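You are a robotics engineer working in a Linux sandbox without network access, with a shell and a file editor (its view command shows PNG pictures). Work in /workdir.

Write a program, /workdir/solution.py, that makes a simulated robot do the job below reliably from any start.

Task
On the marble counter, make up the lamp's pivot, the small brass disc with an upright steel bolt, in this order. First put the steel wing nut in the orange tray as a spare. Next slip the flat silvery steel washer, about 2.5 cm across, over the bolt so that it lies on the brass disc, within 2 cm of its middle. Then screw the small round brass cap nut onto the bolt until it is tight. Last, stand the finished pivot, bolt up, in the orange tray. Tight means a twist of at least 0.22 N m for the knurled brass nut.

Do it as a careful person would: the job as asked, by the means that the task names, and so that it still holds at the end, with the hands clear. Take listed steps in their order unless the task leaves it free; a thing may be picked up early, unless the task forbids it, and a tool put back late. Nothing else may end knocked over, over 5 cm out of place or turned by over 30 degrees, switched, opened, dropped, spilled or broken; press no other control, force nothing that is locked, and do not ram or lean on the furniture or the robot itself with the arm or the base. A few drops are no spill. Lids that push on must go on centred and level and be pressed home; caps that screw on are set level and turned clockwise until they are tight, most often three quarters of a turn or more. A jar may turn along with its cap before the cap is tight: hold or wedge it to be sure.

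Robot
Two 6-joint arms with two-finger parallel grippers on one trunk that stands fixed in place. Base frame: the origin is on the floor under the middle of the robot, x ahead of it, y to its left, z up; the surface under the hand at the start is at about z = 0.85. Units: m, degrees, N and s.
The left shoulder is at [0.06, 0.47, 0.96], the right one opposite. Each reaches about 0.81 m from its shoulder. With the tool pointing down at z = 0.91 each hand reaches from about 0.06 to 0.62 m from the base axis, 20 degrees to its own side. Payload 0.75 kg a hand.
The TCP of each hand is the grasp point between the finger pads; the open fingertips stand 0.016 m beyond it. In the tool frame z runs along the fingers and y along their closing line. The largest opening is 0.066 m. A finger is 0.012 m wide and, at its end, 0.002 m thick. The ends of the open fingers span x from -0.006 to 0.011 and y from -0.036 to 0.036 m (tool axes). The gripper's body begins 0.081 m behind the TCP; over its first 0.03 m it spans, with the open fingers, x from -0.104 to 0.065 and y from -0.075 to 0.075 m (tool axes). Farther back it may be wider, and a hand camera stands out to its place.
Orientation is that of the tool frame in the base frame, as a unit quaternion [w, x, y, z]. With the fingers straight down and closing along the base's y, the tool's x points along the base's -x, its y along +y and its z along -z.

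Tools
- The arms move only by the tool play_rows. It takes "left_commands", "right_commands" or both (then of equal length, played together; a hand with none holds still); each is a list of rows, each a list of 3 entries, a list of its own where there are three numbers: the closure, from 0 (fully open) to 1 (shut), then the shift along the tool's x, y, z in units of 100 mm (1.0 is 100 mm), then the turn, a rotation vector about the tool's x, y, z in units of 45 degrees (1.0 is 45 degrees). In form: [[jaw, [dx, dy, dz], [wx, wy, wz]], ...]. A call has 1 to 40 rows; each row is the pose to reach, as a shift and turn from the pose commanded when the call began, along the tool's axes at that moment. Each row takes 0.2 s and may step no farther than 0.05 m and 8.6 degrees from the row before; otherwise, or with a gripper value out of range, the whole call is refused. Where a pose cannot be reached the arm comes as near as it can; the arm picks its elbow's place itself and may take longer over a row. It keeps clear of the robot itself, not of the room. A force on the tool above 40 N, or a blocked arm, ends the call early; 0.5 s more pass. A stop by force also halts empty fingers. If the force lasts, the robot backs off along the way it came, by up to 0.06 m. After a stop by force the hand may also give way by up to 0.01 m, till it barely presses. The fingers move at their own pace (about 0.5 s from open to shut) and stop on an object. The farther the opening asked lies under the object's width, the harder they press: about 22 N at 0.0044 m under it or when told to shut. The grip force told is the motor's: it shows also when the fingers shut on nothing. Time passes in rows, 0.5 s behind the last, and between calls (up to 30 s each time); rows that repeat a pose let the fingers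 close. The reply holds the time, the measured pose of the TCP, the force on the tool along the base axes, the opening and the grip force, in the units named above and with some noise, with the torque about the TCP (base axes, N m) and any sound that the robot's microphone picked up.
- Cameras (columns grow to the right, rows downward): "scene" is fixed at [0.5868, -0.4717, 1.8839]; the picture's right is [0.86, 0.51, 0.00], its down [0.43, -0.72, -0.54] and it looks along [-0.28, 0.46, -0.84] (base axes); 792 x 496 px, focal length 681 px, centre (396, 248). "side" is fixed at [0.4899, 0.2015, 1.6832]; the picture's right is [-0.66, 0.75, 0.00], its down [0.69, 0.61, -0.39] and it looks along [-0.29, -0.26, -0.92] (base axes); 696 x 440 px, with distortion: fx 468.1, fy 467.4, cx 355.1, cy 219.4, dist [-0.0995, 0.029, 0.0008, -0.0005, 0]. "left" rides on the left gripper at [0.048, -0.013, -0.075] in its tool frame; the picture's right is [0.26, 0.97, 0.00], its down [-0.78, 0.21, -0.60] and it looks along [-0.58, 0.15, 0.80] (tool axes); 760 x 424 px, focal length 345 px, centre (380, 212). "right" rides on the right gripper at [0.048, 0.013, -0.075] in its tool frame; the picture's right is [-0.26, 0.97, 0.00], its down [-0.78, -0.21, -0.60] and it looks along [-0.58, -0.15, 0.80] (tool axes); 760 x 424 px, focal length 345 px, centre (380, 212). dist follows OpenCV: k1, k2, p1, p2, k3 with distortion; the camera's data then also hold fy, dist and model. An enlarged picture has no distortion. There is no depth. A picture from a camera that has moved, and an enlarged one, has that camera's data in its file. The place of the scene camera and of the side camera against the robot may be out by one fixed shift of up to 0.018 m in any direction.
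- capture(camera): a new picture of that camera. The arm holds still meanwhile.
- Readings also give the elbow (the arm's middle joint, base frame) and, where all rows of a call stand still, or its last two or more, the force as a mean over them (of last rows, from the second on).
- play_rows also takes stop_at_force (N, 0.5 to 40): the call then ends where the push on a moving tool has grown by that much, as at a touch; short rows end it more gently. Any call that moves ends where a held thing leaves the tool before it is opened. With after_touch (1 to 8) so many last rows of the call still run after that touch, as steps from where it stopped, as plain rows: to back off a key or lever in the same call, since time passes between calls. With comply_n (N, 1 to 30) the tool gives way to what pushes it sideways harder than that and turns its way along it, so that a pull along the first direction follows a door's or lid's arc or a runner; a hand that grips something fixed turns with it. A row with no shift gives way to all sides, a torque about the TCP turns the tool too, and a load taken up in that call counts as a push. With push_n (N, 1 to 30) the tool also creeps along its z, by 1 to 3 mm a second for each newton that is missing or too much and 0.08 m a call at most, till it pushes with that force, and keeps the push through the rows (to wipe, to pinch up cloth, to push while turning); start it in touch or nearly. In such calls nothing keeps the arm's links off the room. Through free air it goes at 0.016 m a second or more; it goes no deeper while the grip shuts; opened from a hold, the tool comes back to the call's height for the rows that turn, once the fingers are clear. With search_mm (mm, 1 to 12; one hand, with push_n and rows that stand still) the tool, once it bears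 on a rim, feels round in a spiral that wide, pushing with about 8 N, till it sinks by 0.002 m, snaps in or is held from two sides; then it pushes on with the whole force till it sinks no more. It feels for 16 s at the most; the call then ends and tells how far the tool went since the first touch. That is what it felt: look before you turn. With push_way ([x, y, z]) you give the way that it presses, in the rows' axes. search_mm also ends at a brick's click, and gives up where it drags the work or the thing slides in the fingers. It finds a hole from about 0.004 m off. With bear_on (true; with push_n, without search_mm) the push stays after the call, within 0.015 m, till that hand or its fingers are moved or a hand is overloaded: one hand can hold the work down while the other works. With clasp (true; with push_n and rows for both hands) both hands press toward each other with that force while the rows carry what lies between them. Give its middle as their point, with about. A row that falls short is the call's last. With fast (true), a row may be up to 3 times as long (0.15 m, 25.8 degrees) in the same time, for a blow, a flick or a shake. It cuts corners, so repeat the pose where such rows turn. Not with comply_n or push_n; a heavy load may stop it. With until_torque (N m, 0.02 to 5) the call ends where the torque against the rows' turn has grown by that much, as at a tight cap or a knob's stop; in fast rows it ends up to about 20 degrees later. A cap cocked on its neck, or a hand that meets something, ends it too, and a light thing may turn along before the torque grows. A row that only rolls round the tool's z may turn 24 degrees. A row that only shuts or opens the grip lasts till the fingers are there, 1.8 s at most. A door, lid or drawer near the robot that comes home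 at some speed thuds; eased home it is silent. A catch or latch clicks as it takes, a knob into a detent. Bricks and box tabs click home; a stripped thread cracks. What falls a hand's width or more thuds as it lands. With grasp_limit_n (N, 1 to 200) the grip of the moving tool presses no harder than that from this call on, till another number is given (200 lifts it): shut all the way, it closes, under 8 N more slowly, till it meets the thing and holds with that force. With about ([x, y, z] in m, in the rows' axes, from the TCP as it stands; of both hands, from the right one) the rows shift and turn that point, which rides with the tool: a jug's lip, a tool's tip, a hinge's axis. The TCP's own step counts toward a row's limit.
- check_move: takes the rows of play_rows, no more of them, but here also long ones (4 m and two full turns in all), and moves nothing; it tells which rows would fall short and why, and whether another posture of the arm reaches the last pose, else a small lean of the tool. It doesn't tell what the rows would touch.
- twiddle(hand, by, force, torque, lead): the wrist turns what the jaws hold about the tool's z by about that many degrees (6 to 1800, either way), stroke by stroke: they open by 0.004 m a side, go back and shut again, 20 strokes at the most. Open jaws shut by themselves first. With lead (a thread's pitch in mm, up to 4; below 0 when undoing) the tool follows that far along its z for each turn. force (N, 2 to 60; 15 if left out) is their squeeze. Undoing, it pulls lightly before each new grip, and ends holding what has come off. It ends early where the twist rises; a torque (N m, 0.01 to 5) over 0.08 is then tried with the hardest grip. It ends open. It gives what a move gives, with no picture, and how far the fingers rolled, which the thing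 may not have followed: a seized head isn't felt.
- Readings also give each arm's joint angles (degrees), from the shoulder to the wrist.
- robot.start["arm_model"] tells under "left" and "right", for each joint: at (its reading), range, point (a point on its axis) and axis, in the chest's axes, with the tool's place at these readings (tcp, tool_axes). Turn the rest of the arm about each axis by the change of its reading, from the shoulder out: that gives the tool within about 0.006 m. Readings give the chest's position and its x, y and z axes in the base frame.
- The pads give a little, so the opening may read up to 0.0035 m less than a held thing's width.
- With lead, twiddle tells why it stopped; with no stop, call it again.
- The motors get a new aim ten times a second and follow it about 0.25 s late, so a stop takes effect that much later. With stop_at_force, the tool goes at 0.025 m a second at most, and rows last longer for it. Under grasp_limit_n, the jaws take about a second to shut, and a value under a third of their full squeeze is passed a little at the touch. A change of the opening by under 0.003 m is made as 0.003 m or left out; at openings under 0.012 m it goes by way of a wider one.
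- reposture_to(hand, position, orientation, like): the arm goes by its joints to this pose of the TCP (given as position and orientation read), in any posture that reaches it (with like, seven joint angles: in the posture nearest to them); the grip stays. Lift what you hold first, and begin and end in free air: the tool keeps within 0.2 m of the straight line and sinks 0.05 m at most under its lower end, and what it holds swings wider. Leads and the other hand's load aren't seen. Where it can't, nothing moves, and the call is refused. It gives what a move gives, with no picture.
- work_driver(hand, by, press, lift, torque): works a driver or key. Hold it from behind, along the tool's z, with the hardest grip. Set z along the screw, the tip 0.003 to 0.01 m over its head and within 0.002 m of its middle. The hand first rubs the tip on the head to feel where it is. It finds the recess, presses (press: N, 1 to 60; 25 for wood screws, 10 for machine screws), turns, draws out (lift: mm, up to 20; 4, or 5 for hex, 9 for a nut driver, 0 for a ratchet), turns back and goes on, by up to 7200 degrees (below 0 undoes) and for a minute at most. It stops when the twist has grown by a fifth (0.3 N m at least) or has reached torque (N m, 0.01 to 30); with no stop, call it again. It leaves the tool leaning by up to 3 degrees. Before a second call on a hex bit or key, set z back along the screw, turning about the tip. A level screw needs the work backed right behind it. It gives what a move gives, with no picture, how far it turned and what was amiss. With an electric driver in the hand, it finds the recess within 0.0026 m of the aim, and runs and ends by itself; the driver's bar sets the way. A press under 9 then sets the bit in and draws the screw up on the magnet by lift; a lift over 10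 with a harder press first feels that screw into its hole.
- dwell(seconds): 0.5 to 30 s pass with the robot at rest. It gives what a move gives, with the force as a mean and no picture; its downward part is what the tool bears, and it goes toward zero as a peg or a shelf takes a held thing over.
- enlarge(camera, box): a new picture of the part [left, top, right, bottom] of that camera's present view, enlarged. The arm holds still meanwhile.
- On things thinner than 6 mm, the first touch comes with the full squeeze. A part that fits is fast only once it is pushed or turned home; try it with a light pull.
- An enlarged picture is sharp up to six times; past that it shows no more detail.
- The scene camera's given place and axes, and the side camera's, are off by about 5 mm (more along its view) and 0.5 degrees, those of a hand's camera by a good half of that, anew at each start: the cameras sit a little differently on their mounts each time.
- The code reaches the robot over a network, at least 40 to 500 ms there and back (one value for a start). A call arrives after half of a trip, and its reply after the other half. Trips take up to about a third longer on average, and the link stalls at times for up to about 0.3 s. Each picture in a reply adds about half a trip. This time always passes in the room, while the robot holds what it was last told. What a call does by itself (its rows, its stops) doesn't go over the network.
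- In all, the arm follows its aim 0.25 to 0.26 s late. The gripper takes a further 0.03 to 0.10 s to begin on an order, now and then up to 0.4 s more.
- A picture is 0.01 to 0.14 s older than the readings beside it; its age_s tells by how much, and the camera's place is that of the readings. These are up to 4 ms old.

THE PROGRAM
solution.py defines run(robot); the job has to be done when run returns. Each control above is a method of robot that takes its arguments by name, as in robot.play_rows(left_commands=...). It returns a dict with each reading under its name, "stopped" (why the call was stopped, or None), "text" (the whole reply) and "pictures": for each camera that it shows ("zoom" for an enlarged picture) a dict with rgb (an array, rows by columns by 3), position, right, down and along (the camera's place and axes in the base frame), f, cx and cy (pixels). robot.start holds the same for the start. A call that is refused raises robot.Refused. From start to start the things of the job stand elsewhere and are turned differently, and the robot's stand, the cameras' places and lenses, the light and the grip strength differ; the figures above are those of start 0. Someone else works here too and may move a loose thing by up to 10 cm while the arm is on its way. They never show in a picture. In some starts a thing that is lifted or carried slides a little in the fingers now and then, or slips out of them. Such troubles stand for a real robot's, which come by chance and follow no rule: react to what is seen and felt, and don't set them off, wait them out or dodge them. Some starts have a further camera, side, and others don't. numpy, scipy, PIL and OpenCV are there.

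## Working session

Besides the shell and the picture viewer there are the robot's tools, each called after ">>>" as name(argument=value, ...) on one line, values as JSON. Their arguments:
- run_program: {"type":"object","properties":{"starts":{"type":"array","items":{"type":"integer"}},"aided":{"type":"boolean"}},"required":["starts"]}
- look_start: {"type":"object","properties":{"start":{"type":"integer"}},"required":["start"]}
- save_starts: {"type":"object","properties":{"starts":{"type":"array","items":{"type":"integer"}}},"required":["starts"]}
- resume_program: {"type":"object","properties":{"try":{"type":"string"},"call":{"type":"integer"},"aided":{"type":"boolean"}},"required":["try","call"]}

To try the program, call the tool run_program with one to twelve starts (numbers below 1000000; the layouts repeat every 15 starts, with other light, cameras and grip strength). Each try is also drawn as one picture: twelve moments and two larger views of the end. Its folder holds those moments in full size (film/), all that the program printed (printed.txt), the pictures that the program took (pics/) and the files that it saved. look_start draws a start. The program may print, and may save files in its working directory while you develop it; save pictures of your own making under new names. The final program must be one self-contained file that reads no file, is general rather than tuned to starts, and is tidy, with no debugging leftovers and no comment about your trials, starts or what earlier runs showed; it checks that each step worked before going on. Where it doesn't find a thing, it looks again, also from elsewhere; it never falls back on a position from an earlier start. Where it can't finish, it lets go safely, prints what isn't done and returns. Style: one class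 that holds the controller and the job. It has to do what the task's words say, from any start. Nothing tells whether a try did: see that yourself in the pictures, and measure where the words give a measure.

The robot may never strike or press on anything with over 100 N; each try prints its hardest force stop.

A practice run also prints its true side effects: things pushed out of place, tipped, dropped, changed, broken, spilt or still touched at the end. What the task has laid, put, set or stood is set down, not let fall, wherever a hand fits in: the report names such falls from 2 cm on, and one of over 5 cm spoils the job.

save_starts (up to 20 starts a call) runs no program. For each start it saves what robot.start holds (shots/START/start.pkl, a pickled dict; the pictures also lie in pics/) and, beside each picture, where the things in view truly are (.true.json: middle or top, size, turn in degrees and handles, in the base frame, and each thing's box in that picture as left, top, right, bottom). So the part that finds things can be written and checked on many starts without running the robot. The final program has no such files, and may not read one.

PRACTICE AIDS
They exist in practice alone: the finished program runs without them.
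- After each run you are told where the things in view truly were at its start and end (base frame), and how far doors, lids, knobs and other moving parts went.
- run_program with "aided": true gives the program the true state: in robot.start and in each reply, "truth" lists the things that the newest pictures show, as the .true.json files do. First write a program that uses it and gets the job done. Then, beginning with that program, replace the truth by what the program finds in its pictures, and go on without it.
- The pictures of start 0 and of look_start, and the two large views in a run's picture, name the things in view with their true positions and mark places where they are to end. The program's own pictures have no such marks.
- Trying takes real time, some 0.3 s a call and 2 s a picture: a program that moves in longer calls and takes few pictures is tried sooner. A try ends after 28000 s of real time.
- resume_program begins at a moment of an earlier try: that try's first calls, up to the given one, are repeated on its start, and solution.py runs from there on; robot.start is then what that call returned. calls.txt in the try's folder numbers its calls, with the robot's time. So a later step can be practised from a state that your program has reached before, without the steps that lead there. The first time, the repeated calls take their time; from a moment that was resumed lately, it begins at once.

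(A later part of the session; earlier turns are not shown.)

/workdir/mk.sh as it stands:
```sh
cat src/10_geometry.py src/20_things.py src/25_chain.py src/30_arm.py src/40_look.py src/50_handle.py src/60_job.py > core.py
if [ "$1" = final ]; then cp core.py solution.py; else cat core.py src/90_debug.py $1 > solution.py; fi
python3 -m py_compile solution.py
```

>>> resume_program(try="035_start3010", call=698, aided=true)

```text
start 3010: the program ran to its end; ended at 1277 s after 113 calls; force stops 0; side effects: none; picture: runs/037_start3010/film.png
truly, at the start (base frame, m): wing nut middle [0.469, 0.02, 0.86], turned -163.0 degrees; orange sponge dish middle [0.362, -0.136, 0.861], turned 95.0 degrees; washer middle [0.327, 0.099, 0.851], turned -135.0 degrees; brass pivot disc middle [0.454, 0.099, 0.88], turned -40.0 degrees; orange sponge dish top [0.362, -0.136, 0.853], turned 95.0 degrees; knurled brass nut middle [0.38, 0.15, 0.859], turned -90.0 degrees; lamp arm middle [0.533, 0.288, 0.882], turned -172.0 degrees; plywood offcut middle [0.353, -0.352, 0.856], turned -90.0 degrees; lamp arm middle [0.523, 0.368, 0.882], turned -166.0 degrees; two-pin lamp plug middle [0.649, 0.206, 0.857], turned -90.0 degrees; crumpled clear wrapper middle [0.65, 0.033, 0.854]; brass hub cover middle [0.702, 0.312, 0.913], turned -172.0 degrees
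truly, at the end (base frame, m): wing nut middle [0.364, -0.172, 0.86], turned 19.0 degrees; orange sponge dish middle [0.359, -0.135, 0.861], turned 94.0 degrees; washer middle [0.359, -0.118, 0.86], turned 163.0 degrees; brass pivot disc middle [0.358, -0.119, 0.884], turned -116.0 degrees; orange sponge dish top [0.359, -0.135, 0.853], turned 94.0 degrees; knurled brass nut middle [0.358, -0.119, 0.913], turned 5.0 degrees; plywood offcut middle [0.353, -0.352, 0.856], turned -90.0 degrees; lamp arm middle [0.523, 0.368, 0.882], turned -166.0 degrees; white carrier bag middle [0.485, 0.549, 0.877]; lamp arm middle [0.533, 0.288, 0.882], turned -172.0 degrees; crumpled clear wrapper middle [0.65, 0.033, 0.854]; heat gun middle [0.472, 0.65, 0.881], turned -98.0 degrees; wood block middle [0.716, -0.037, 0.861], turned -90.0 degrees; short batten middle [0.645, 0.485, 0.861], turned -75.0 degrees; heat gun cord middle [0.329, 0.383, 0.585]
True True
```

```bash
cd /workdir; cut -c1-190 runs/037_start3010/out.txt | grep -v -E "settle|travel|set_opening" | head -60; sh mk.sh final; cmp solution.py final_v4.py && echo v4
```

```text
21 > clear_hands  t47
21 > stow_pivot  t47
21  > stow_wing_nut  t47
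26   sight x1 tray q0.84/0.69 at(362.1 -134.6) moved(0.0 0.0) tra@(359 -136 11) t0 y95
28   sight x2 wing nut q0.24/1.00 at(365.0 -164.3) moved(0.0 -0.2) win@(364 -164 14) t73 y12
28  > search pivot t61
37   seek x1 pivot q0.66/1.00 (366.8 -130.4 3.0) piv@(362 -129 38) t7 y-119
37  > pick pivot right t80
42   sight x1 pivot q0.65/0.82 at(366.3 -130.2) moved(0.0 0.0) piv@(362 -129 38) t7 y-119 cap@(361 -125 66) t7 y3
47   sight x1 pivot q0.56/0.82 at(366.0 -131.0) moved(0.0 0.0) piv@(362 -129 38) t7 y-119 cap@(361 -125 66) t7 y3
51   sight x1 pivot q0.58/0.87 at(366.7 -130.5) moved(0.0 0.0) piv@(362 -129 38) t7 y-119 cap@(361 -125 66) t7 y3
56   lower x0 miss(-0.6 -0.4 -0.1) R tips(367.0 -130.4 50.4) z(0.4 0.3) r-3 lag(1 2 11) F(6 6 2) w44.0 
57   lower x1 miss(-0.6 -0.1 0.5) R tips(366.7 -130.9 46.5) z(0.0 0.1) r-2 lag(1 1 3) F(-2 -3 3) w44.0 
58  > put right tray t117
64   sight_hold x0 q0.45/0.58 hold(5.9 -0.1 54.8) up(-8.6 -0.0) piv@(357 -122 74) t8 y-113
65   sight x1 tray q0.82/0.49 at(362.0 -135.2) moved(0.0 0.0) tra@(359 -136 11) t0 y94
69   sight_hold x0 q0.45/0.59 hold(4.7 -0.1 54.0) up(-6.6 -0.0) piv@(360 -121 61) t3 y-115
69   sight x0 tray q0.89/0.34 at(360.6 -134.7) moved(-0.0 0.0) tra@(359 -136 11) t0 y94
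74   lower x1 miss(0.4 -0.6 0.6) R tips(357.8 -118.5 60.9) z(4.8 5.1) r-2 lag(1 3 5) F(-3 -4 1) w24.4 piv@(358 -119 53) t3 y-116
79   lower x1 miss(-0.1 -0.2 3.7) R tips(358.2 -118.9 57.8) z(4.5 4.9) r-1 lag(2 1 5) F(-8 -10 -2) w24.4 piv@(358 -119 50) t3 y-115
81   lower x2 miss(-1.1 -1.3 -0.8) R tips(358.8 -118.3 56.8) z(4.5 5.1) r-1 lag(1 1 3) F(4 2 5) w24.4 piv@(359 -119 49) t3 y-115
92   press x1 -4 R tips(358.7 -119.2 41.8) z(4.7 5.3) r-1 lag(-2 1 3) F(1 -1 6) w24.4
92   lower x11 miss(-0.9 -0.4 -0.8) R tips(358.7 -119.2 41.8) z(4.7 5.3) r-1 lag(-2 1 3) F(1 -1 6) w24.4 piv@(358 -119 34) t1 y-116
99   sight x1 tray q0.86/0.59 at(361.4 -133.5) moved(0.0 0.0) tra@(359 -135 11) t0 y94
100   sight x1 pivot q0.71/0.79 at(360.7 -117.8) moved(0.0 0.0) piv@(358 -119 34) t0 y-116 cap@(358 -119 63) t0 y5
100 > clear_hands  t231
100 > stow_pivot  t231
100  > stow_wing_nut  t231
105   sight x1 tray q0.88/0.69 at(359.8 -134.1) moved(-0.0 0.0) tra@(359 -135 11) t0 y94
107   sight x2 wing nut q0.17/1.00 at(365.0 -164.3) moved(-0.0 0.0) win@(364 -172 10) t90 y19
112  sight x1 tray q0.79/0.79 at(360.0 -134.5) moved(0.0 0.0) tra@(359 -135 11) t0 y94
113  sight x1 pivot q0.68/0.90 at(360.8 -117.8) moved(0.0 0.0) piv@(358 -119 34) t0 y-116 cap@(358 -119 63) t0 y5
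113 ## True True
113 real time 253 clock 1274.0
v4
```

>>> run_program(starts=[4006,4007,4009,4010,4011,4013,4014,4015,4016,4017,4018,4019])

```text
start 4006: the program ran to its end; ended at 788 s after 658 calls; force stops 0; side effects: none; picture: runs/038_start4006/film.png
truly, at the start (base frame, m): wing nut middle [0.37, 0.029, 0.86], turned 112.0 degrees; orange sponge dish middle [0.338, -0.083, 0.861], turned -166.0 degrees; washer middle [0.283, 0.155, 0.851], turned 48.0 degrees; brass pivot disc middle [0.392, 0.106, 0.88], turned -68.0 degrees; orange sponge dish top [0.338, -0.083, 0.853], turned -166.0 degrees; knurled brass nut middle [0.33, 0.2, 0.859], turned -90.0 degrees; plywood offcut middle [0.303, -0.302, 0.856], turned -90.0 degrees; lamp arm middle [0.483, 0.338, 0.882], turned -172.0 degrees; lamp arm middle [0.473, 0.418, 0.882], turned -166.0 degrees; crumpled clear wrapper middle [0.6, 0.083, 0.854]; two-pin lamp plug middle [0.599, 0.257, 0.857], turned -90.0 degrees; wood block middle [0.666, 0.013, 0.861], turned -90.0 degrees
truly, at the end (base frame, m): wing nut middle [0.307, -0.093, 0.863], turned -120.0 degrees; orange sponge dish middle [0.338, -0.083, 0.861], turned -166.0 degrees; washer middle [0.357, -0.08, 0.86], turned -54.0 degrees; brass pivot disc middle [0.355, -0.08, 0.884], turned -172.0 degrees; orange sponge dish top [0.338, -0.083, 0.853], turned -166.0 degrees; plywood offcut middle [0.303, -0.302, 0.856], turned -90.0 degrees; lamp arm middle [0.473, 0.418, 0.882], turned -166.0 degrees; lamp arm middle [0.483, 0.338, 0.882], turned -172.0 degrees; white carrier bag middle [0.435, 0.599, 0.877]; knurled brass nut middle [0.355, -0.08, 0.912], turned -28.0 degrees; two-pin lamp plug middle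 [0.599, 0.257, 0.857], turned -90.0 degrees; brass hub cover middle [0.652, 0.362, 0.913], turned -172.0 degrees; heat gun middle [0.422, 0.7, 0.881], turned -98.0 degrees; heat gun cord middle [0.279, 0.433, 0.585]
truly, parts that move: left cupboard door turns from 0 (shut) to 100 (open) degrees: 2.2 at the start, 2.2 to 2.2 on the way, 2.2 at the end
Done: find the things.
Done: put the wing nut in the tray.
Done: slip the washer over the bolt.
Twist on the cap nut: 0.39 N m.
Done: screw the cap nut tight.
Done: stand the pivot in the tray.
Done: see that both stand in the tray.

start 4007: the program ran to its end; ended at 978 s after 799 calls; force stops 0; side effects: none; picture: runs/038_start4007/film.png
truly, at the start (base frame, m): wing nut middle [0.328, -0.04, 0.86], turned -89.0 degrees; orange sponge dish middle [0.464, -0.086, 0.861], turned -105.0 degrees; washer middle [0.432, 0.075, 0.851], turned -77.0 degrees; brass pivot disc middle [0.478, 0.142, 0.88], turned -9.0 degrees; orange sponge dish top [0.464, -0.086, 0.853], turned -105.0 degrees; knurled brass nut middle [0.38, 0.15, 0.859], turned -90.0 degrees; lamp arm middle [0.533, 0.288, 0.882], turned -172.0 degrees; plywood offcut middle [0.353, -0.352, 0.856], turned -90.0 degrees; lamp arm middle [0.523, 0.368, 0.882], turned -166.0 degrees; crumpled clear wrapper middle [0.65, 0.033, 0.854]; two-pin lamp plug middle [0.649, 0.207, 0.857], turned -90.0 degrees
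truly, at the end (base frame, m): wing nut middle [0.456, -0.118, 0.863], turned 165.0 degrees; orange sponge dish middle [0.465, -0.085, 0.861], turned -105.0 degrees; washer middle [0.469, -0.071, 0.86], turned -108.0 degrees; brass pivot disc middle [0.468, -0.071, 0.884], turned -38.0 degrees; orange sponge dish top [0.465, -0.085, 0.853], turned -105.0 degrees; plywood offcut middle [0.353, -0.352, 0.856], turned -90.0 degrees; lamp arm middle [0.523, 0.368, 0.882], turned -166.0 degrees; white carrier bag middle [0.485, 0.549, 0.877]; lamp arm middle [0.533, 0.288, 0.882], turned -172.0 degrees; knurled brass nut middle [0.468, -0.071, 0.913], turned 58.0 degrees; heat gun middle [0.472, 0.65, 0.881], turned -98.0 degrees; heat gun cord middle [0.329, 0.383, 0.585]
Done: find the things.
Done: put the wing nut in the tray.
Done: slip the washer over the bolt.
Twist on the cap nut: 0.37 N m.
Done: screw the cap nut tight.
Done: stand the pivot in the tray.
Done: see that both stand in the tray.

start 4009: the program ran to its end; ended at 665 s after 559 calls; force stops 0; side effects: none; picture: runs/038_start4009/film.png
truly, at the start (base frame, m): wing nut middle [0.291, 0.191, 0.86], turned -35.0 degrees; orange sponge dish middle [0.4, 0.016, 0.861], turned 178.0 degrees; washer middle [0.27, 0.118, 0.851], turned -120.0 degrees; brass pivot disc middle [0.39, 0.142, 0.88], turned 141.0 degrees; orange sponge dish top [0.4, 0.016, 0.853], turned 178.0 degrees; lamp arm middle [0.483, 0.388, 0.882], turned -172.0 degrees; lamp arm middle [0.473, 0.468, 0.882], turned -166.0 degrees; knurled brass nut middle [0.33, 0.25, 0.859], turned -90.0 degrees; two-pin lamp plug middle [0.599, 0.306, 0.857], turned -90.0 degrees; brass hub cover middle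 [0.652, 0.412, 0.913], turned -172.0 degrees; plywood offcut middle [0.303, -0.252, 0.856], turned -90.0 degrees; white carrier bag middle [0.435, 0.649, 0.877]; long brown board middle [0.681, 0.3, 0.877], turned -75.0 degrees; crumpled clear wrapper middle [0.6, 0.133, 0.854]; black lamp lead middle [0.749, 0.345, 0.888]; wood block middle [0.666, 0.063, 0.861], turned -90.0 degrees
truly, at the end (base frame, m): wing nut middle [0.365, 0.015, 0.863], turned -46.0 degrees; orange sponge dish middle [0.4, 0.016, 0.861], turned 178.0 degrees; washer middle [0.416, 0.017, 0.86], turned 171.0 degrees; brass pivot disc middle [0.415, 0.016, 0.884], turned 56.0 degrees; orange sponge dish top [0.4, 0.016, 0.853], turned 178.0 degrees; plywood offcut middle [0.303, -0.252, 0.856], turned -90.0 degrees; lamp arm middle [0.483, 0.388, 0.882], turned -172.0 degrees; lamp arm middle [0.473, 0.468, 0.882], turned -166.0 degrees; two-pin lamp plug middle [0.599, 0.306, 0.857], turned -90.0 degrees; knurled brass nut middle [0.415, 0.016, 0.912], turned -4.0 degrees; brass hub cover middle [0.652, 0.412, 0.913], turned -172.0 degrees
Done: find the things.
Done: put the wing nut in the tray.
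Done: slip the washer over the bolt.
Twist on the cap nut: 0.38 N m.
Done: screw the cap nut tight.
Done: stand the pivot in the tray.
Done: see that both stand in the tray.

start 4010: the program ran to its end; ended at 814 s after 668 calls; force stops 0; side effects: none; picture: runs/038_start4010/film.png
truly, at the start (base frame, m): wing nut middle [0.287, 0.005, 0.86], turned -102.0 degrees; orange sponge dish middle [0.417, -0.096, 0.861], turned -82.0 degrees; washer middle [0.444, 0.1, 0.851], turned 129.0 degrees; brass pivot disc middle [0.416, 0.187, 0.88], turned -178.0 degrees; orange sponge dish top [0.417, -0.096, 0.853], turned -82.0 degrees; knurled brass nut middle [0.33, 0.2, 0.859], turned -90.0 degrees; plywood offcut middle [0.303, -0.302, 0.856], turned -90.0 degrees; lamp arm middle [0.483, 0.338, 0.882], turned -172.0 degrees; lamp arm middle [0.473, 0.418, 0.882], turned -166.0 degrees; two-pin lamp plug middle [0.599, 0.257, 0.857], turned -90.0 degrees; crumpled clear wrapper middle [0.6, 0.083, 0.854]; wood block middle [0.666, 0.013, 0.861], turned -90.0 degrees; brass hub cover middle [0.652, 0.362, 0.913], turned -172.0 degrees
truly, at the end (base frame, m): wing nut middle [0.423, -0.128, 0.863], turned -171.0 degrees; orange sponge dish middle [0.417, -0.095, 0.861], turned -82.0 degrees; washer middle [0.413, -0.077, 0.86], turned 75.0 degrees; brass pivot disc middle [0.413, -0.077, 0.884], turned 128.0 degrees; orange sponge dish top [0.417, -0.095, 0.853], turned -82.0 degrees; plywood offcut middle [0.303, -0.302, 0.856], turned -90.0 degrees; lamp arm middle [0.473, 0.418, 0.882], turned -166.0 degrees; lamp arm middle [0.483, 0.338, 0.882], turned -172.0 degrees; knurled brass nut middle [0.413, -0.077, 0.912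], turned 25.0 degrees; two-pin lamp plug middle [0.599, 0.257, 0.857], turned -90.0 degrees; brass hub cover middle [0.652, 0.362, 0.913], turned -172.0 degrees; heat gun cord middle [0.279, 0.433, 0.585]
truly, parts that move: mixer tap spout turns from 0 (shut) to 60 (open) degrees: 0 at the start, 0 to 0 on the way, 0 at the end
Done: find the things.
Done: put the wing nut in the tray.
Done: slip the washer over the bolt.
Twist on the cap nut: 0.43 N m.
Done: screw the cap nut tight.
Done: stand the pivot in the tray.
Done: see that both stand in the tray.

start 4011: the program ran to its end; ended at 897 s after 734 calls; force stops 0; side effects: none; picture: runs/038_start4011/film.png
truly, at the start (base frame, m): wing nut middle [0.3, 0.063, 0.86], turned -13.0 degrees; orange sponge dish middle [0.413, -0.071, 0.861], turned 72.0 degrees; washer middle [0.284, 0.168, 0.851], turned 144.0 degrees; brass pivot disc middle [0.369, 0.126, 0.88], turned -94.0 degrees; orange sponge dish top [0.413, -0.071, 0.853], turned 72.0 degrees; knurled brass nut middle [0.33, 0.2, 0.859], turned -90.0 degrees; lamp arm middle [0.483, 0.338, 0.882], turned -172.0 degrees; plywood offcut middle [0.303, -0.302, 0.856], turned -90.0 degrees; lamp arm middle [0.473, 0.418, 0.882], turned -166.0 degrees; two-pin lamp plug middle [0.599, 0.256, 0.857], turned -90.0 degrees; crumpled clear wrapper middle [0.6, 0.083, 0.854]; brass hub cover middle [0.652, 0.362, 0.913], turned -172.0 degrees; wood block middle [0.666, 0.013, 0.861], turned -90.0 degrees; long brown board middle [0.681, 0.25, 0.877], turned -75.0 degrees
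truly, at the end (base frame, m): wing nut middle [0.427, -0.042, 0.863], turned -59.0 degrees; orange sponge dish middle [0.418, -0.071, 0.861], turned 72.0 degrees; washer middle [0.412, -0.088, 0.86], turned 156.0 degrees; brass pivot disc middle [0.411, -0.089, 0.884], turned -95.0 degrees; orange sponge dish top [0.418, -0.071, 0.853], turned 72.0 degrees; plywood offcut middle [0.303, -0.302, 0.856], turned -90.0 degrees; lamp arm middle [0.473, 0.418, 0.882], turned -166.0 degrees; lamp arm middle [0.483, 0.338, 0.882], turned -172.0 degrees; white carrier bag middle [0.435, 0.599, 0.877]; knurled brass nut middle [0.411, -0.089, 0.913], turned 74.0 degrees; two-pin lamp plug middle [0.599, 0.256, 0.857], turned -90.0 degrees; brass hub cover middle [0.652, 0.362, 0.913], turned -172.0 degrees; heat gun middle [0.422, 0.7, 0.881], turned -98.0 degrees; heat gun cord middle [0.279, 0.433, 0.585]
Done: find the things.
Done: put the wing nut in the tray.
Done: slip the washer over the bolt.
Twist on the cap nut: 0.39 N m.
Done: screw the cap nut tight.
Done: stand the pivot in the tray.
Done: see that both stand in the tray.

start 4013: the program ran to its end; ended at 1352 s after 901 calls; force stops 0; side effects: none; picture: runs/038_start4013/film.png
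truly, at the start (base frame, m): wing nut middle [0.28, -0.047, 0.86], turned -72.0 degrees; orange sponge dish middle [0.38, -0.07, 0.861], turned 0.0 degrees; washer middle [0.345, 0.008, 0.851], turned -21.0 degrees; brass pivot disc middle [0.372, 0.136, 0.88], turned 90.0 degrees; orange sponge dish top [0.38, -0.07, 0.853], turned 0.0 degrees; knurled brass nut middle [0.33, 0.2, 0.859], turned -90.0 degrees; plywood offcut middle [0.303, -0.302, 0.856], turned -90.0 degrees; lamp arm middle [0.483, 0.338, 0.882], turned -172.0 degrees; lamp arm middle [0.473, 0.418, 0.882], turned -166.0 degrees; two-pin lamp plug middle [0.599, 0.257, 0.857], turned -90.0 degrees; crumpled clear wrapper middle [0.6, 0.083, 0.854]
truly, at the end (base frame, m): wing nut middle [0.347, -0.068, 0.863], turned -89.0 degrees; orange sponge dish middle [0.38, -0.07, 0.861], turned 0.0 degrees; washer middle [0.394, -0.072, 0.86], turned 117.0 degrees; brass pivot disc middle [0.393, -0.072, 0.884], turned -164.0 degrees; orange sponge dish top [0.38, -0.07, 0.853], turned 0.0 degrees; plywood offcut middle [0.303, -0.302, 0.856], turned -90.0 degrees; lamp arm middle [0.473, 0.418, 0.882], turned -166.0 degrees; lamp arm middle [0.483, 0.338, 0.882], turned -172.0 degrees; white carrier bag middle [0.435, 0.599, 0.877]; knurled brass nut middle [0.393, -0.072, 0.913], turned 66.0 degrees; two-pin lamp plug middle [0.599, 0.257, 0.857], turned -90.0 degrees; brass hub cover middle [0.652, 0.362, 0.913], turned -172.0 degrees; heat gun middle [0.422, 0.7, 0.881], turned -98.0 degrees; heat gun cord middle [0.279, 0.433, 0.585]
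truly, parts that move: left cupboard door turns from 0 (shut) to 100 (open) degrees: 2.2 at the start, 2.2 to 2.2 on the way, 2.2 at the end
Done: find the things.
Trouble: the wing nut is not where it was expected.
Done: put the wing nut in the tray.
Done: slip the washer over the bolt.
Twist on the cap nut: 0.30 N m.
Done: screw the cap nut tight.
Done: stand the pivot in the tray.
Done: see that both stand in the tray.

start 4014: the program ran to its end; ended at 1078 s after 759 calls; force stops 0; side effects: none; picture: runs/038_start4014/film.png
truly, at the start (base frame, m): wing nut middle [0.275, -0.109, 0.86], turned 11.0 degrees; orange sponge dish middle [0.418, -0.081, 0.861], turned 96.0 degrees; washer middle [0.387, 0.215, 0.851], turned -64.0 degrees; brass pivot disc middle [0.355, 0.101, 0.88], turned -11.0 degrees; orange sponge dish top [0.418, -0.081, 0.853], turned 96.0 degrees; lamp arm middle [0.483, 0.338, 0.882], turned -172.0 degrees; knurled brass nut middle [0.33, 0.2, 0.859], turned -90.0 degrees; lamp arm middle [0.473, 0.418, 0.882], turned -166.0 degrees; two-pin lamp plug middle [0.599, 0.256, 0.857], turned -90.0 degrees; brass hub cover middle [0.652, 0.362, 0.913], turned -172.0 degrees; plywood offcut middle [0.303, -0.302, 0.856], turned -90.0 degrees; long brown board middle [0.681, 0.25, 0.877], turned -75.0 degrees; crumpled clear wrapper middle [0.6, 0.083, 0.854]; white carrier bag middle [0.435, 0.599, 0.877]; black lamp lead middle [0.749, 0.295, 0.888]; pale wood strip middle [0.74, 0.185, 0.884], turned -77.0 degrees
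truly, at the end (base frame, m): wing nut middle [0.425, -0.117, 0.863], turned 6.0 degrees; orange sponge dish middle [0.418, -0.085, 0.861], turned 96.0 degrees; washer middle [0.412, -0.069, 0.86], turned 66.0 degrees; brass pivot disc middle [0.412, -0.069, 0.884], turned 147.0 degrees; orange sponge dish top [0.418, -0.085, 0.853], turned 96.0 degrees; plywood offcut middle [0.303, -0.302, 0.856], turned -90.0 degrees; lamp arm middle [0.473, 0.418, 0.882], turned -166.0 degrees; lamp arm middle [0.483, 0.338, 0.882], turned -172.0 degrees; white carrier bag middle [0.435, 0.599, 0.877]; knurled brass nut middle [0.412, -0.069, 0.912], turned 70.0 degrees; heat gun switch middle [0.417, 0.699, 0.881], slid to 0.0 (shut 0.0, open 0.014); brass hub cover middle [0.652, 0.362, 0.913], turned -172.0 degrees; heat gun middle [0.422, 0.7, 0.881], turned -98.0 degrees; heat gun cord middle [0.279, 0.433, 0.585]
truly, parts that move: heat gun switch slides from 0 (shut) to 14 (open) mm: 0 at the start, 0 to 0 on the way, 0 at the end; left cupboard door turns from 0 (shut) to 100 (open) degrees: 2.2 at the start, 2.2 to 2.2 on the way, 2.2 at the end
Done: find the things.
Done: put the wing nut in the tray.
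Done: slip the washer over the bolt.
Twist on the cap nut: 0.45 N m.
Done: screw the cap nut tight.
Done: stand the pivot in the tray.
Done: see that both stand in the tray.

start 4015: the program ran to its end; ended at 937 s after 730 calls; force stops 0; side effects: none; picture: runs/038_start4015/film.png
truly, at the start (base frame, m): wing nut middle [0.469, 0.02, 0.86], turned -163.0 degrees; orange sponge dish middle [0.362, -0.136, 0.861], turned 95.0 degrees; washer middle [0.327, 0.099, 0.851], turned -135.0 degrees; brass pivot disc middle [0.454, 0.099, 0.88], turned -40.0 degrees; orange sponge dish top [0.362, -0.136, 0.853], turned 95.0 degrees; knurled brass nut middle [0.38, 0.15, 0.859], turned -90.0 degrees; plywood offcut middle [0.353, -0.352, 0.856], turned -90.0 degrees; lamp arm middle [0.533, 0.288, 0.882], turned -172.0 degrees; lamp arm middle [0.523, 0.368, 0.882], turned -166.0 degrees; crumpled clear wrapper middle [0.65, 0.033, 0.854]
truly, at the end (base frame, m): wing nut middle [0.365, -0.168, 0.863], turned 51.0 degrees; orange sponge dish middle [0.362, -0.136, 0.861], turned 95.0 degrees; washer middle [0.361, -0.12, 0.86], turned -163.0 degrees; brass pivot disc middle [0.36, -0.12, 0.884], turned -87.0 degrees; orange sponge dish top [0.362, -0.136, 0.853], turned 95.0 degrees; plywood offcut middle [0.353, -0.352, 0.856], turned -90.0 degrees; knurled brass nut middle [0.36, -0.12, 0.913], turned 35.0 degrees; lamp arm middle [0.523, 0.368, 0.882], turned -166.0 degrees; white carrier bag middle [0.485, 0.549, 0.877]; lamp arm middle [0.533, 0.288, 0.882], turned -172.0 degrees; heat gun middle [0.472, 0.65, 0.881], turned -98.0 degrees; heat gun cord middle [0.329, 0.383, 0.585]
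truly, parts that move: left cupboard door turns from 0 (shut) to 100 (open) degrees: 2.2 at the start, 2.2 to 2.2 on the way, 2.2 at the end
Done: find the things.
Done: put the wing nut in the tray.
Done: slip the washer over the bolt.
Twist on the cap nut: 0.40 N m.
Done: screw the cap nut tight.
Done: stand the pivot in the tray.
Done: see that both stand in the tray.

start 4016: the program ran to its end; ended at 935 s after 770 calls; force stops 0; side effects: none; picture: runs/038_start4016/film.png
truly, at the start (base frame, m): wing nut middle [0.274, 0.145, 0.86], turned -133.0 degrees; orange sponge dish middle [0.361, -0.093, 0.861], turned 9.0 degrees; washer middle [0.315, 0.085, 0.851], turned 63.0 degrees; brass pivot disc middle [0.401, 0.062, 0.88], turned 8.0 degrees; orange sponge dish top [0.361, -0.093, 0.853], turned 9.0 degrees; knurled brass nut middle [0.33, 0.2, 0.859], turned -90.0 degrees; lamp arm middle [0.483, 0.338, 0.882], turned -172.0 degrees; plywood offcut middle [0.303, -0.302, 0.856], turned -90.0 degrees; lamp arm middle [0.473, 0.418, 0.882], turned -166.0 degrees; two-pin lamp plug middle [0.599, 0.256, 0.857], turned -90.0 degrees; crumpled clear wrapper middle [0.6, 0.083, 0.854]; long brown board middle [0.681, 0.25, 0.877], turned -75.0 degrees; brass hub cover middle [0.652, 0.362, 0.913], turned -172.0 degrees; wood block middle [0.666, 0.013, 0.861], turned -90.0 degrees
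truly, at the end (base frame, m): wing nut middle [0.391, -0.088, 0.863], turned 143.0 degrees; orange sponge dish middle [0.36, -0.092, 0.861], turned 9.0 degrees; washer middle [0.343, -0.094, 0.86], turned 80.0 degrees; brass pivot disc middle [0.342, -0.095, 0.884], turned 12.0 degrees; orange sponge dish top [0.36, -0.092, 0.853], turned 9.0 degrees; plywood offcut middle [0.303, -0.302, 0.856], turned -90.0 degrees; lamp arm middle [0.473, 0.418, 0.882], turned -166.0 degrees; lamp arm middle [0.483, 0.338, 0.882], turned -172.0 degrees; white carrier bag middle [0.435, 0.599, 0.877]; knurled brass nut middle [0.342, -0.095, 0.912], turned 71.0 degrees; two-pin lamp plug middle [0.599, 0.256, 0.857], turned -90.0 degrees; brass hub cover middle [0.652, 0.362, 0.913], turned -172.0 degrees; heat gun middle [0.422, 0.7, 0.881], turned -98.0 degrees; heat gun cord middle [0.279, 0.433, 0.585]
truly, parts that move: left cupboard door turns from 0 (shut) to 100 (open) degrees: 2.2 at the start, 2.2 to 2.2 on the way, 2.2 at the end
Done: find the things.
Done: put the wing nut in the tray.
Done: slip the washer over the bolt.
Twist on the cap nut: 0.41 N m.
Done: screw the cap nut tight.
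Done: stand the pivot in the tray.
Done: see that both stand in the tray.

start 4017: the program ran to its end; ended at 978 s after 720 calls; force stops 0; side effects: none; picture: runs/038_start4017/film.png
truly, at the start (base frame, m): wing nut middle [0.335, 0.047, 0.86], turned 123.0 degrees; orange sponge dish middle [0.412, -0.104, 0.861], turned -177.0 degrees; washer middle [0.284, 0.095, 0.851], turned 66.0 degrees; brass pivot disc middle [0.36, 0.127, 0.88], turned 122.0 degrees; orange sponge dish top [0.412, -0.104, 0.853], turned -177.0 degrees; knurled brass nut middle [0.33, 0.2, 0.859], turned -90.0 degrees; lamp arm middle [0.483, 0.338, 0.882], turned -172.0 degrees; lamp arm middle [0.473, 0.418, 0.882], turned -166.0 degrees; plywood offcut middle [0.303, -0.302, 0.856], turned -90.0 degrees; two-pin lamp plug middle [0.599, 0.256, 0.857], turned -90.0 degrees; brass hub cover middle [0.652, 0.362, 0.913], turned -172.0 degrees; crumpled clear wrapper middle [0.6, 0.083, 0.854]; long brown board middle [0.681, 0.25, 0.877], turned -75.0 degrees; white carrier bag middle [0.435, 0.599, 0.877]; pale wood strip middle [0.74, 0.185, 0.884], turned -77.0 degrees; short batten middle [0.595, 0.535, 0.861], turned -75.0 degrees
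truly, at the end (base frame, m): wing nut middle [0.379, -0.106, 0.863], turned 138.0 degrees; orange sponge dish middle [0.412, -0.104, 0.861], turned -177.0 degrees; washer middle [0.427, -0.104, 0.86], turned 50.0 degrees; brass pivot disc middle [0.426, -0.104, 0.884], turned 90.0 degrees; orange sponge dish top [0.412, -0.104, 0.853], turned -177.0 degrees; plywood offcut middle [0.303, -0.302, 0.856], turned -90.0 degrees; lamp arm middle [0.473, 0.418, 0.882], turned -166.0 degrees; lamp arm middle [0.483, 0.338, 0.882], turned -172.0 degrees; white carrier bag middle [0.435, 0.599, 0.877]; knurled brass nut middle [0.426, -0.104, 0.912], turned 38.0 degrees; two-pin lamp plug middle [0.599, 0.256, 0.857], turned -90.0 degrees; short batten middle [0.595, 0.535, 0.861], turned -75.0 degrees; brass hub cover middle [0.652, 0.362, 0.913], turned -172.0 degrees; heat gun cord middle [0.279, 0.433, 0.585]
truly, parts that move: mixer tap spout turns from 0 (shut) to 60 (open) degrees: 0 at the start, 0 to 0 on the way, 0 at the end
Done: find the things.
Done: put the wing nut in the tray.
Done: slip the washer over the bolt.
Twist on the cap nut: 0.38 N m.
Done: screw the cap nut tight.
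Done: stand the pivot in the tray.
Done: see that both stand in the tray.

start 4018: the program ran to its end; ended at 915 s after 773 calls; force stops 0; side effects: none; picture: runs/038_start4018/film.png
truly, at the start (base frame, m): wing nut middle [0.27, 0.162, 0.86], turned 109.0 degrees; orange sponge dish middle [0.38, -0.039, 0.861], turned -94.0 degrees; washer middle [0.265, 0.094, 0.851], turned 12.0 degrees; brass pivot disc middle [0.344, 0.123, 0.88], turned -33.0 degrees; orange sponge dish top [0.38, -0.039, 0.853], turned -94.0 degrees; knurled brass nut middle [0.33, 0.25, 0.859], turned -90.0 degrees; plywood offcut middle [0.303, -0.252, 0.856], turned -90.0 degrees; lamp arm middle [0.483, 0.388, 0.882], turned -172.0 degrees; crumpled clear wrapper middle [0.6, 0.133, 0.854]; lamp arm middle [0.473, 0.468, 0.882], turned -166.0 degrees; two-pin lamp plug middle [0.599, 0.306, 0.857], turned -90.0 degrees; wood block middle [0.666, 0.063, 0.861], turned -90.0 degrees
truly, at the end (base frame, m): wing nut middle [0.383, -0.005, 0.863], turned 132.0 degrees; orange sponge dish middle [0.381, -0.039, 0.861], turned -94.0 degrees; washer middle [0.381, -0.056, 0.86], turned 6.0 degrees; brass pivot disc middle [0.38, -0.057, 0.884], turned -64.0 degrees; orange sponge dish top [0.381, -0.039, 0.853], turned -94.0 degrees; plywood offcut middle [0.303, -0.252, 0.856], turned -90.0 degrees; lamp arm middle [0.483, 0.388, 0.882], turned -172.0 degrees; lamp arm middle [0.473, 0.468, 0.882], turned -166.0 degrees; knurled brass nut middle [0.38, -0.057, 0.912], turned 43.0 degrees; white carrier bag middle [0.435, 0.649, 0.877]; two-pin lamp plug middle [0.599, 0.306, 0.857], turned -90.0 degrees; brass hub cover middle [0.652, 0.412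, 0.913], turned -172.0 degrees
Done: find the things.
Done: put the wing nut in the tray.
Done: slip the washer over the bolt.
Twist on the cap nut: 0.40 N m.
Done: screw the cap nut tight.
Done: stand the pivot in the tray.
Done: see that both stand in the tray.

start 4019: the program ran to its end; ended at 1010 s after 704 calls; force stops 0; side effects: none; picture: runs/038_start4019/film.png
truly, at the start (base frame, m): wing nut middle [0.279, 0.029, 0.86], turned 155.0 degrees; orange sponge dish middle [0.378, -0.043, 0.861], turned 96.0 degrees; washer middle [0.384, 0.055, 0.851], turned -172.0 degrees; brass pivot disc middle [0.435, 0.116, 0.88], turned 62.0 degrees; orange sponge dish top [0.378, -0.043, 0.853], turned 96.0 degrees; knurled brass nut middle [0.33, 0.2, 0.859], turned -90.0 degrees; lamp arm middle [0.483, 0.338, 0.882], turned -172.0 degrees; lamp arm middle [0.473, 0.418, 0.882], turned -166.0 degrees; plywood offcut middle [0.303, -0.302, 0.856], turned -90.0 degrees; two-pin lamp plug middle [0.599, 0.256, 0.857], turned -90.0 degrees; crumpled clear wrapper middle [0.6, 0.083, 0.854]; brass hub cover middle [0.652, 0.362, 0.913], turned -172.0 degrees; long brown board middle [0.681, 0.25, 0.877], turned -75.0 degrees; white carrier bag middle [0.435, 0.599, 0.877]; pale wood strip middle [0.74, 0.185, 0.884], turned -77.0 degrees; wood block middle [0.666, 0.013, 0.861], turned -90.0 degrees
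truly, at the end (base frame, m): wing nut middle [0.373, -0.009, 0.863], turned 142.0 degrees; orange sponge dish middle [0.378, -0.043, 0.861], turned 96.0 degrees; washer middle [0.381, -0.061, 0.86], turned 175.0 degrees; brass pivot disc middle [0.38, -0.061, 0.884], turned 20.0 degrees; orange sponge dish top [0.378, -0.043, 0.853], turned 96.0 degrees; plywood offcut middle [0.303, -0.302, 0.856], turned -90.0 degrees; lamp arm middle [0.473, 0.418, 0.882], turned -166.0 degrees; lamp arm middle [0.483, 0.338, 0.882], turned -172.0 degrees; knurled brass nut middle [0.38, -0.061, 0.912], turned 38.0 degrees; brass hub cover middle [0.652, 0.362, 0.913], turned -172.0 degrees; heat gun cord middle [0.279, 0.433, 0.585]
Done: find the things.
Trouble: the wing nut is not where it was expected.
Done: put the wing nut in the tray.
Done: slip the washer over the bolt.
Twist on the cap nut: 0.39 N m.
Done: screw the cap nut tight.
Done: stand the pivot in the tray.
Done: see that both stand in the tray.
```

```bash
cd /workdir; ls runs/038_start4013 runs/038_start4013/film; cat sheet.py; for s in 4013 4019; do echo == $s; ls runs/038_start$s/pics | sort -n | head -70 | tr '\n' ' '; echo; done; sed -n 1,5p runs/038_start4013/calls.txt | cut -c1-200
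```

```text
runs/038_start4013:
calls.txt
film
film.png
pics
printed.txt
solution.py

runs/038_start4013/film:
00_0s.png
01_62s.png
02_97s.png
03_153s.png
04_213s.png
05_329s.png
06_452s.png
07_653s.png
08_771s.png
09_950s.png
10_1111s.png
11_1352s.png
import sys,cv2,numpy as np
out,run=sys.argv[1:3]; ims=[]
for n in sys.argv[3:]:
    im=cv2.resize(cv2.imread('runs/%s/pics/%s.png'%(run,n)),(506,282),interpolation=cv2.INTER_AREA); cv2.putText(im,n,(5,18),0,.6,(0,255,0),2); ims.append(im)
while len(ims)%3: ims.append(0*ims[0])
cv2.imwrite(out,np.vstack([np.hstack(ims[i:i+3]) for i in range(0,len(ims),3)]))
== 4013
000_left.json 000_left.png 000_right.json 000_right.png 000_scene.json 000_scene.png 000_side.json 000_side.png 003_right.json 003_right.png 004_zoom.json 004_zoom.png 005_zoom.json 005_zoom.png 006_zoom.json 006_zoom.png 010_left.json 010_left.png 011_zoom.json 011_zoom.png 012_zoom.json 012_zoom.png 013_zoom.json 013_zoom.png 017_left.json 017_left.png 018_zoom.json 018_zoom.png 019_zoom.json 019_zoom.png 020_zoom.json 020_zoom.png 024_left.json 024_left.png 025_zoom.json 025_zoom.png 026_zoom.json 026_zoom.png 027_zoom.json 027_zoom.png 031_right.json 031_right.png 032_zoom.json 032_zoom.png 033_zoom.json 033_zoom.png 034_zoom.json 034_zoom.png 042_right.json 042_right.png 043_zoom.json 043_zoom.png 048_right.json 048_right.png 049_zoom.json 049_zoom.png 056_right.json 056_right.png 062_right.json 062_right.png 063_zoom.json 063_zoom.png 064_zoom.json 064_zoom.png 065_zoom.json 065_zoom.png 070_right.json 070_right.png 071_zoom.json 071_zoom.png 
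== 4019
000_left.json 000_left.png 000_right.json 000_right.png 000_scene.json 000_scene.png 000_side.json 000_side.png 003_right.json 003_right.png 004_zoom.json 004_zoom.png 005_zoom.json 005_zoom.png 006_zoom.json 006_zoom.png 010_left.json 010_left.png 011_zoom.json 011_zoom.png 012_zoom.json 012_zoom.png 013_zoom.json 013_zoom.png 017_left.json 017_left.png 018_zoom.json 018_zoom.png 019_zoom.json 019_zoom.png 020_zoom.json 020_zoom.png 024_left.json 024_left.png 025_zoom.json 025_zoom.png 026_zoom.json 026_zoom.png 027_zoom.json 027_zoom.png 031_right.json 031_right.png 032_zoom.json 032_zoom.png 033_zoom.json 033_zoom.png 034_zoom.json 034_zoom.png 043_left.json 043_left.png 044_zoom.json 044_zoom.png 049_left.json 049_left.png 050_zoom.json 050_zoom.png 057_left.json 057_left.png 062_left.json 062_left.png 063_zoom.json 063_zoom.png 064_zoom.json 064_zoom.png 065_zoom.json 065_zoom.png 069_left.json 069_left.png 070_zoom.json 070_zoom.png 
1 1.8 s play_rows
2 3.1 s dwell
3 3.4 s capture
4 3.9 s enlarge
5 4.4 s enlarge
```

```bash
cd /workdir; python3 sheet.py v/a4013.png 038_start4013 031_right 042_right 048_right 056_right 062_right 070_right; python3 sheet.py v/a4019.png 038_start4019 010_left 043_left 049_left 057_left 062_left 069_left
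python3 - <<'EOF'
import cv2,numpy as np,glob
cv2.imwrite('v/both.png',np.vstack([cv2.imread('v/a4013.png'),cv2.imread('v/a4019.png')]))
ims=[]
for d in sorted(glob.glob('runs/038_*')):
    z=sorted(glob.glob(d+'/pics/*_zoom.png'),key=lambda f:int(f.split('/')[-1].split('_')[0]))
    im=cv2.resize(cv2.imread(z[-2]),(506,282),interpolation=cv2.INTER_AREA); cv2.putText(im,d[-4:],(5,18),0,.6,(0,255,0),2); ims.append(im)
cv2.imwrite('v/ends38.png',np.vstack([np.hstack(ims[i:i+3]) for i in range(0,12,3)]))
EOF
```

```text
(no output)
```

View /workdir/v/both.png

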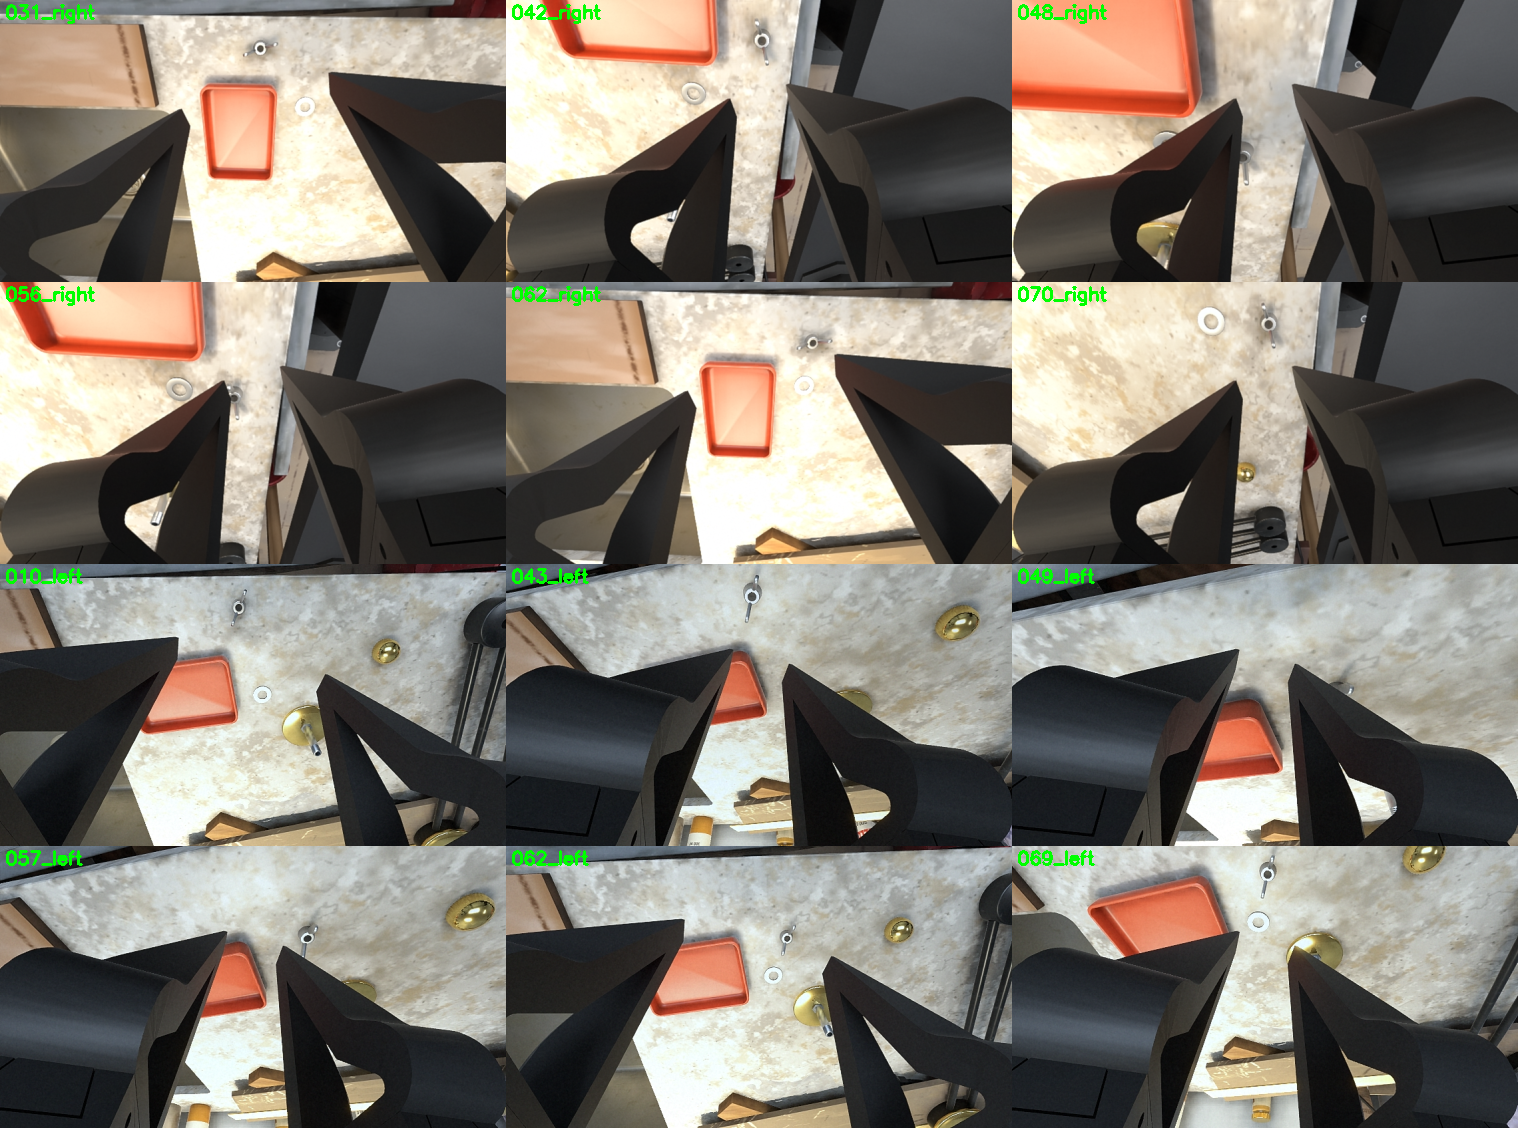

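View /workdir/v/ends38.png

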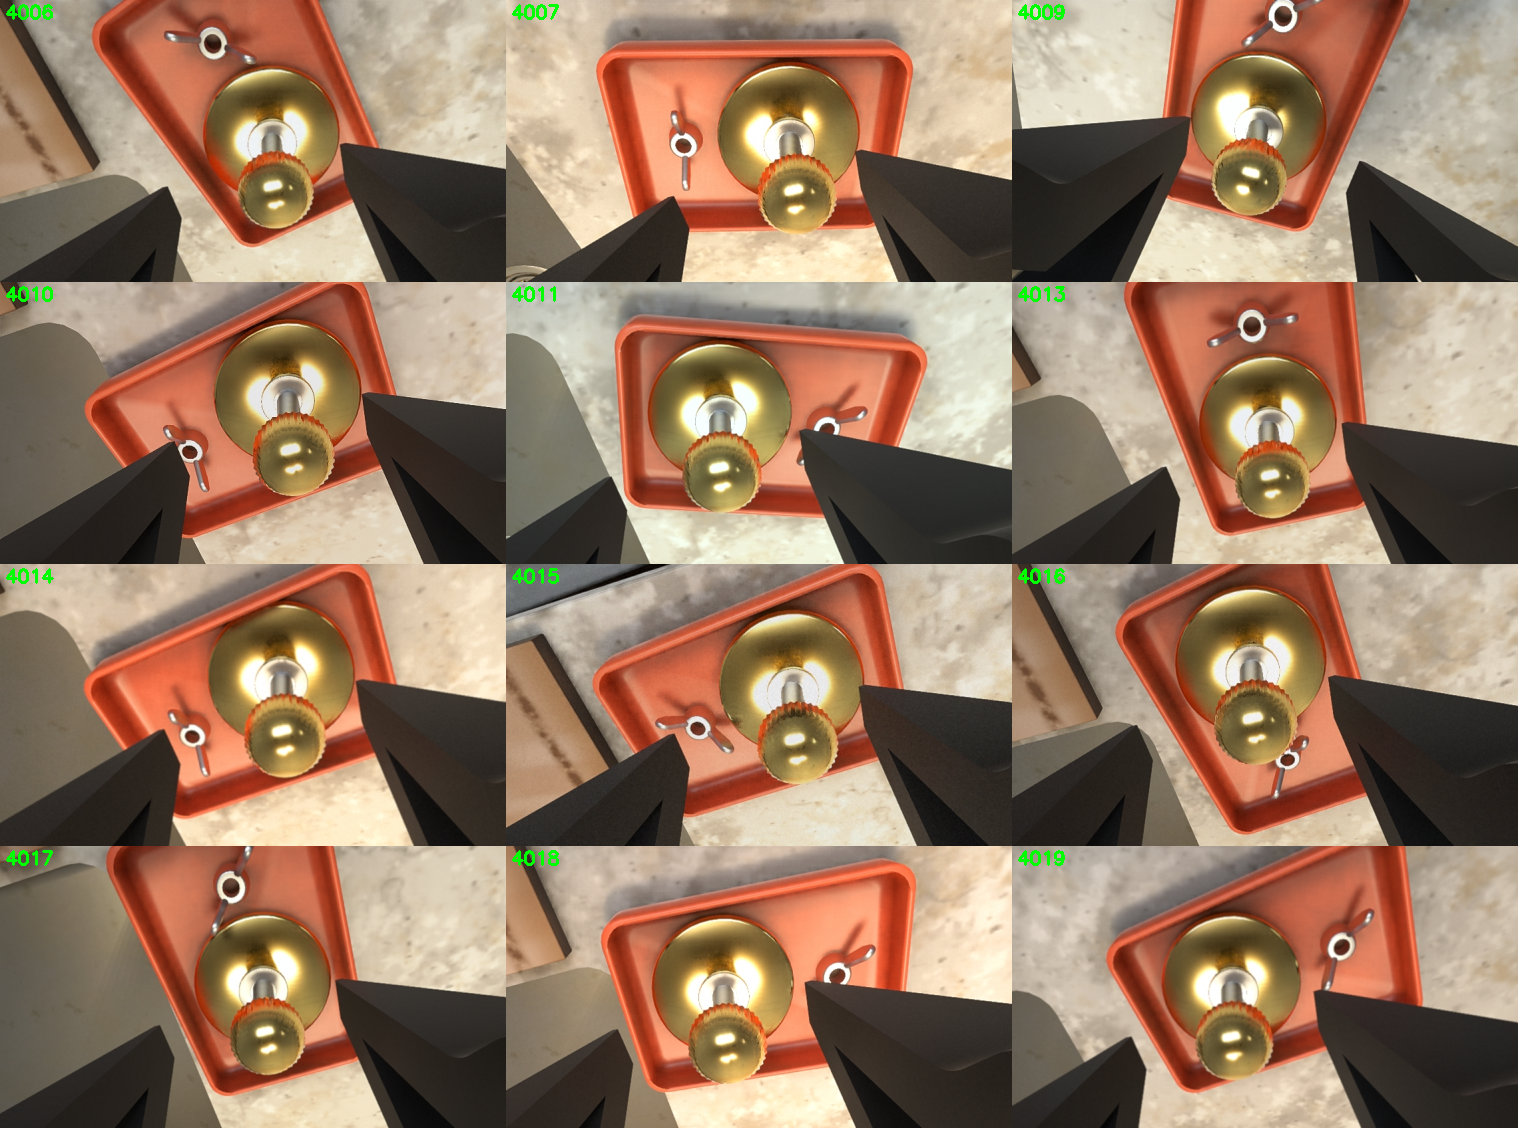

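```bash
cd /workdir; cmp solution.py runs/038_start4013/solution.py && echo "identical to the tested file"; wc -l solution.py; awk 'length>120' solution.py | wc -l; grep -n -i -E "pickle|truth|open\(|imwrite|\bstart [0-9]|earlier run|debug" solution.py; grep -n -E "^class |^import |^from |print\(" solution.py
```

```text
identical to the tested file
1695 solution.py
0
6:import collections
7:import functools
8:import itertools
9:from types import SimpleNamespace
11:import cv2
12:import numpy as np
13:from scipy.ndimage import maximum_filter1d
14:from scipy.spatial.transform import Rotation
502:def footprint(view, height):
516:        cells, corner, size = footprint(view, 18 * MM)
542:        cells, corner, size = footprint(view, height * MM)
589:        cells, corner, size = footprint(view, height)
776:class PivotJob:
1638:        print(f"Twist on the cap nut: {self.twists[-1]:.2f} N m.")
1675:                print(f"Trouble: {trouble}.")
1687:            print(f"Done: {steps.pop(0)[1]}.")
1691:            print(f"Not done: {task}.")
```

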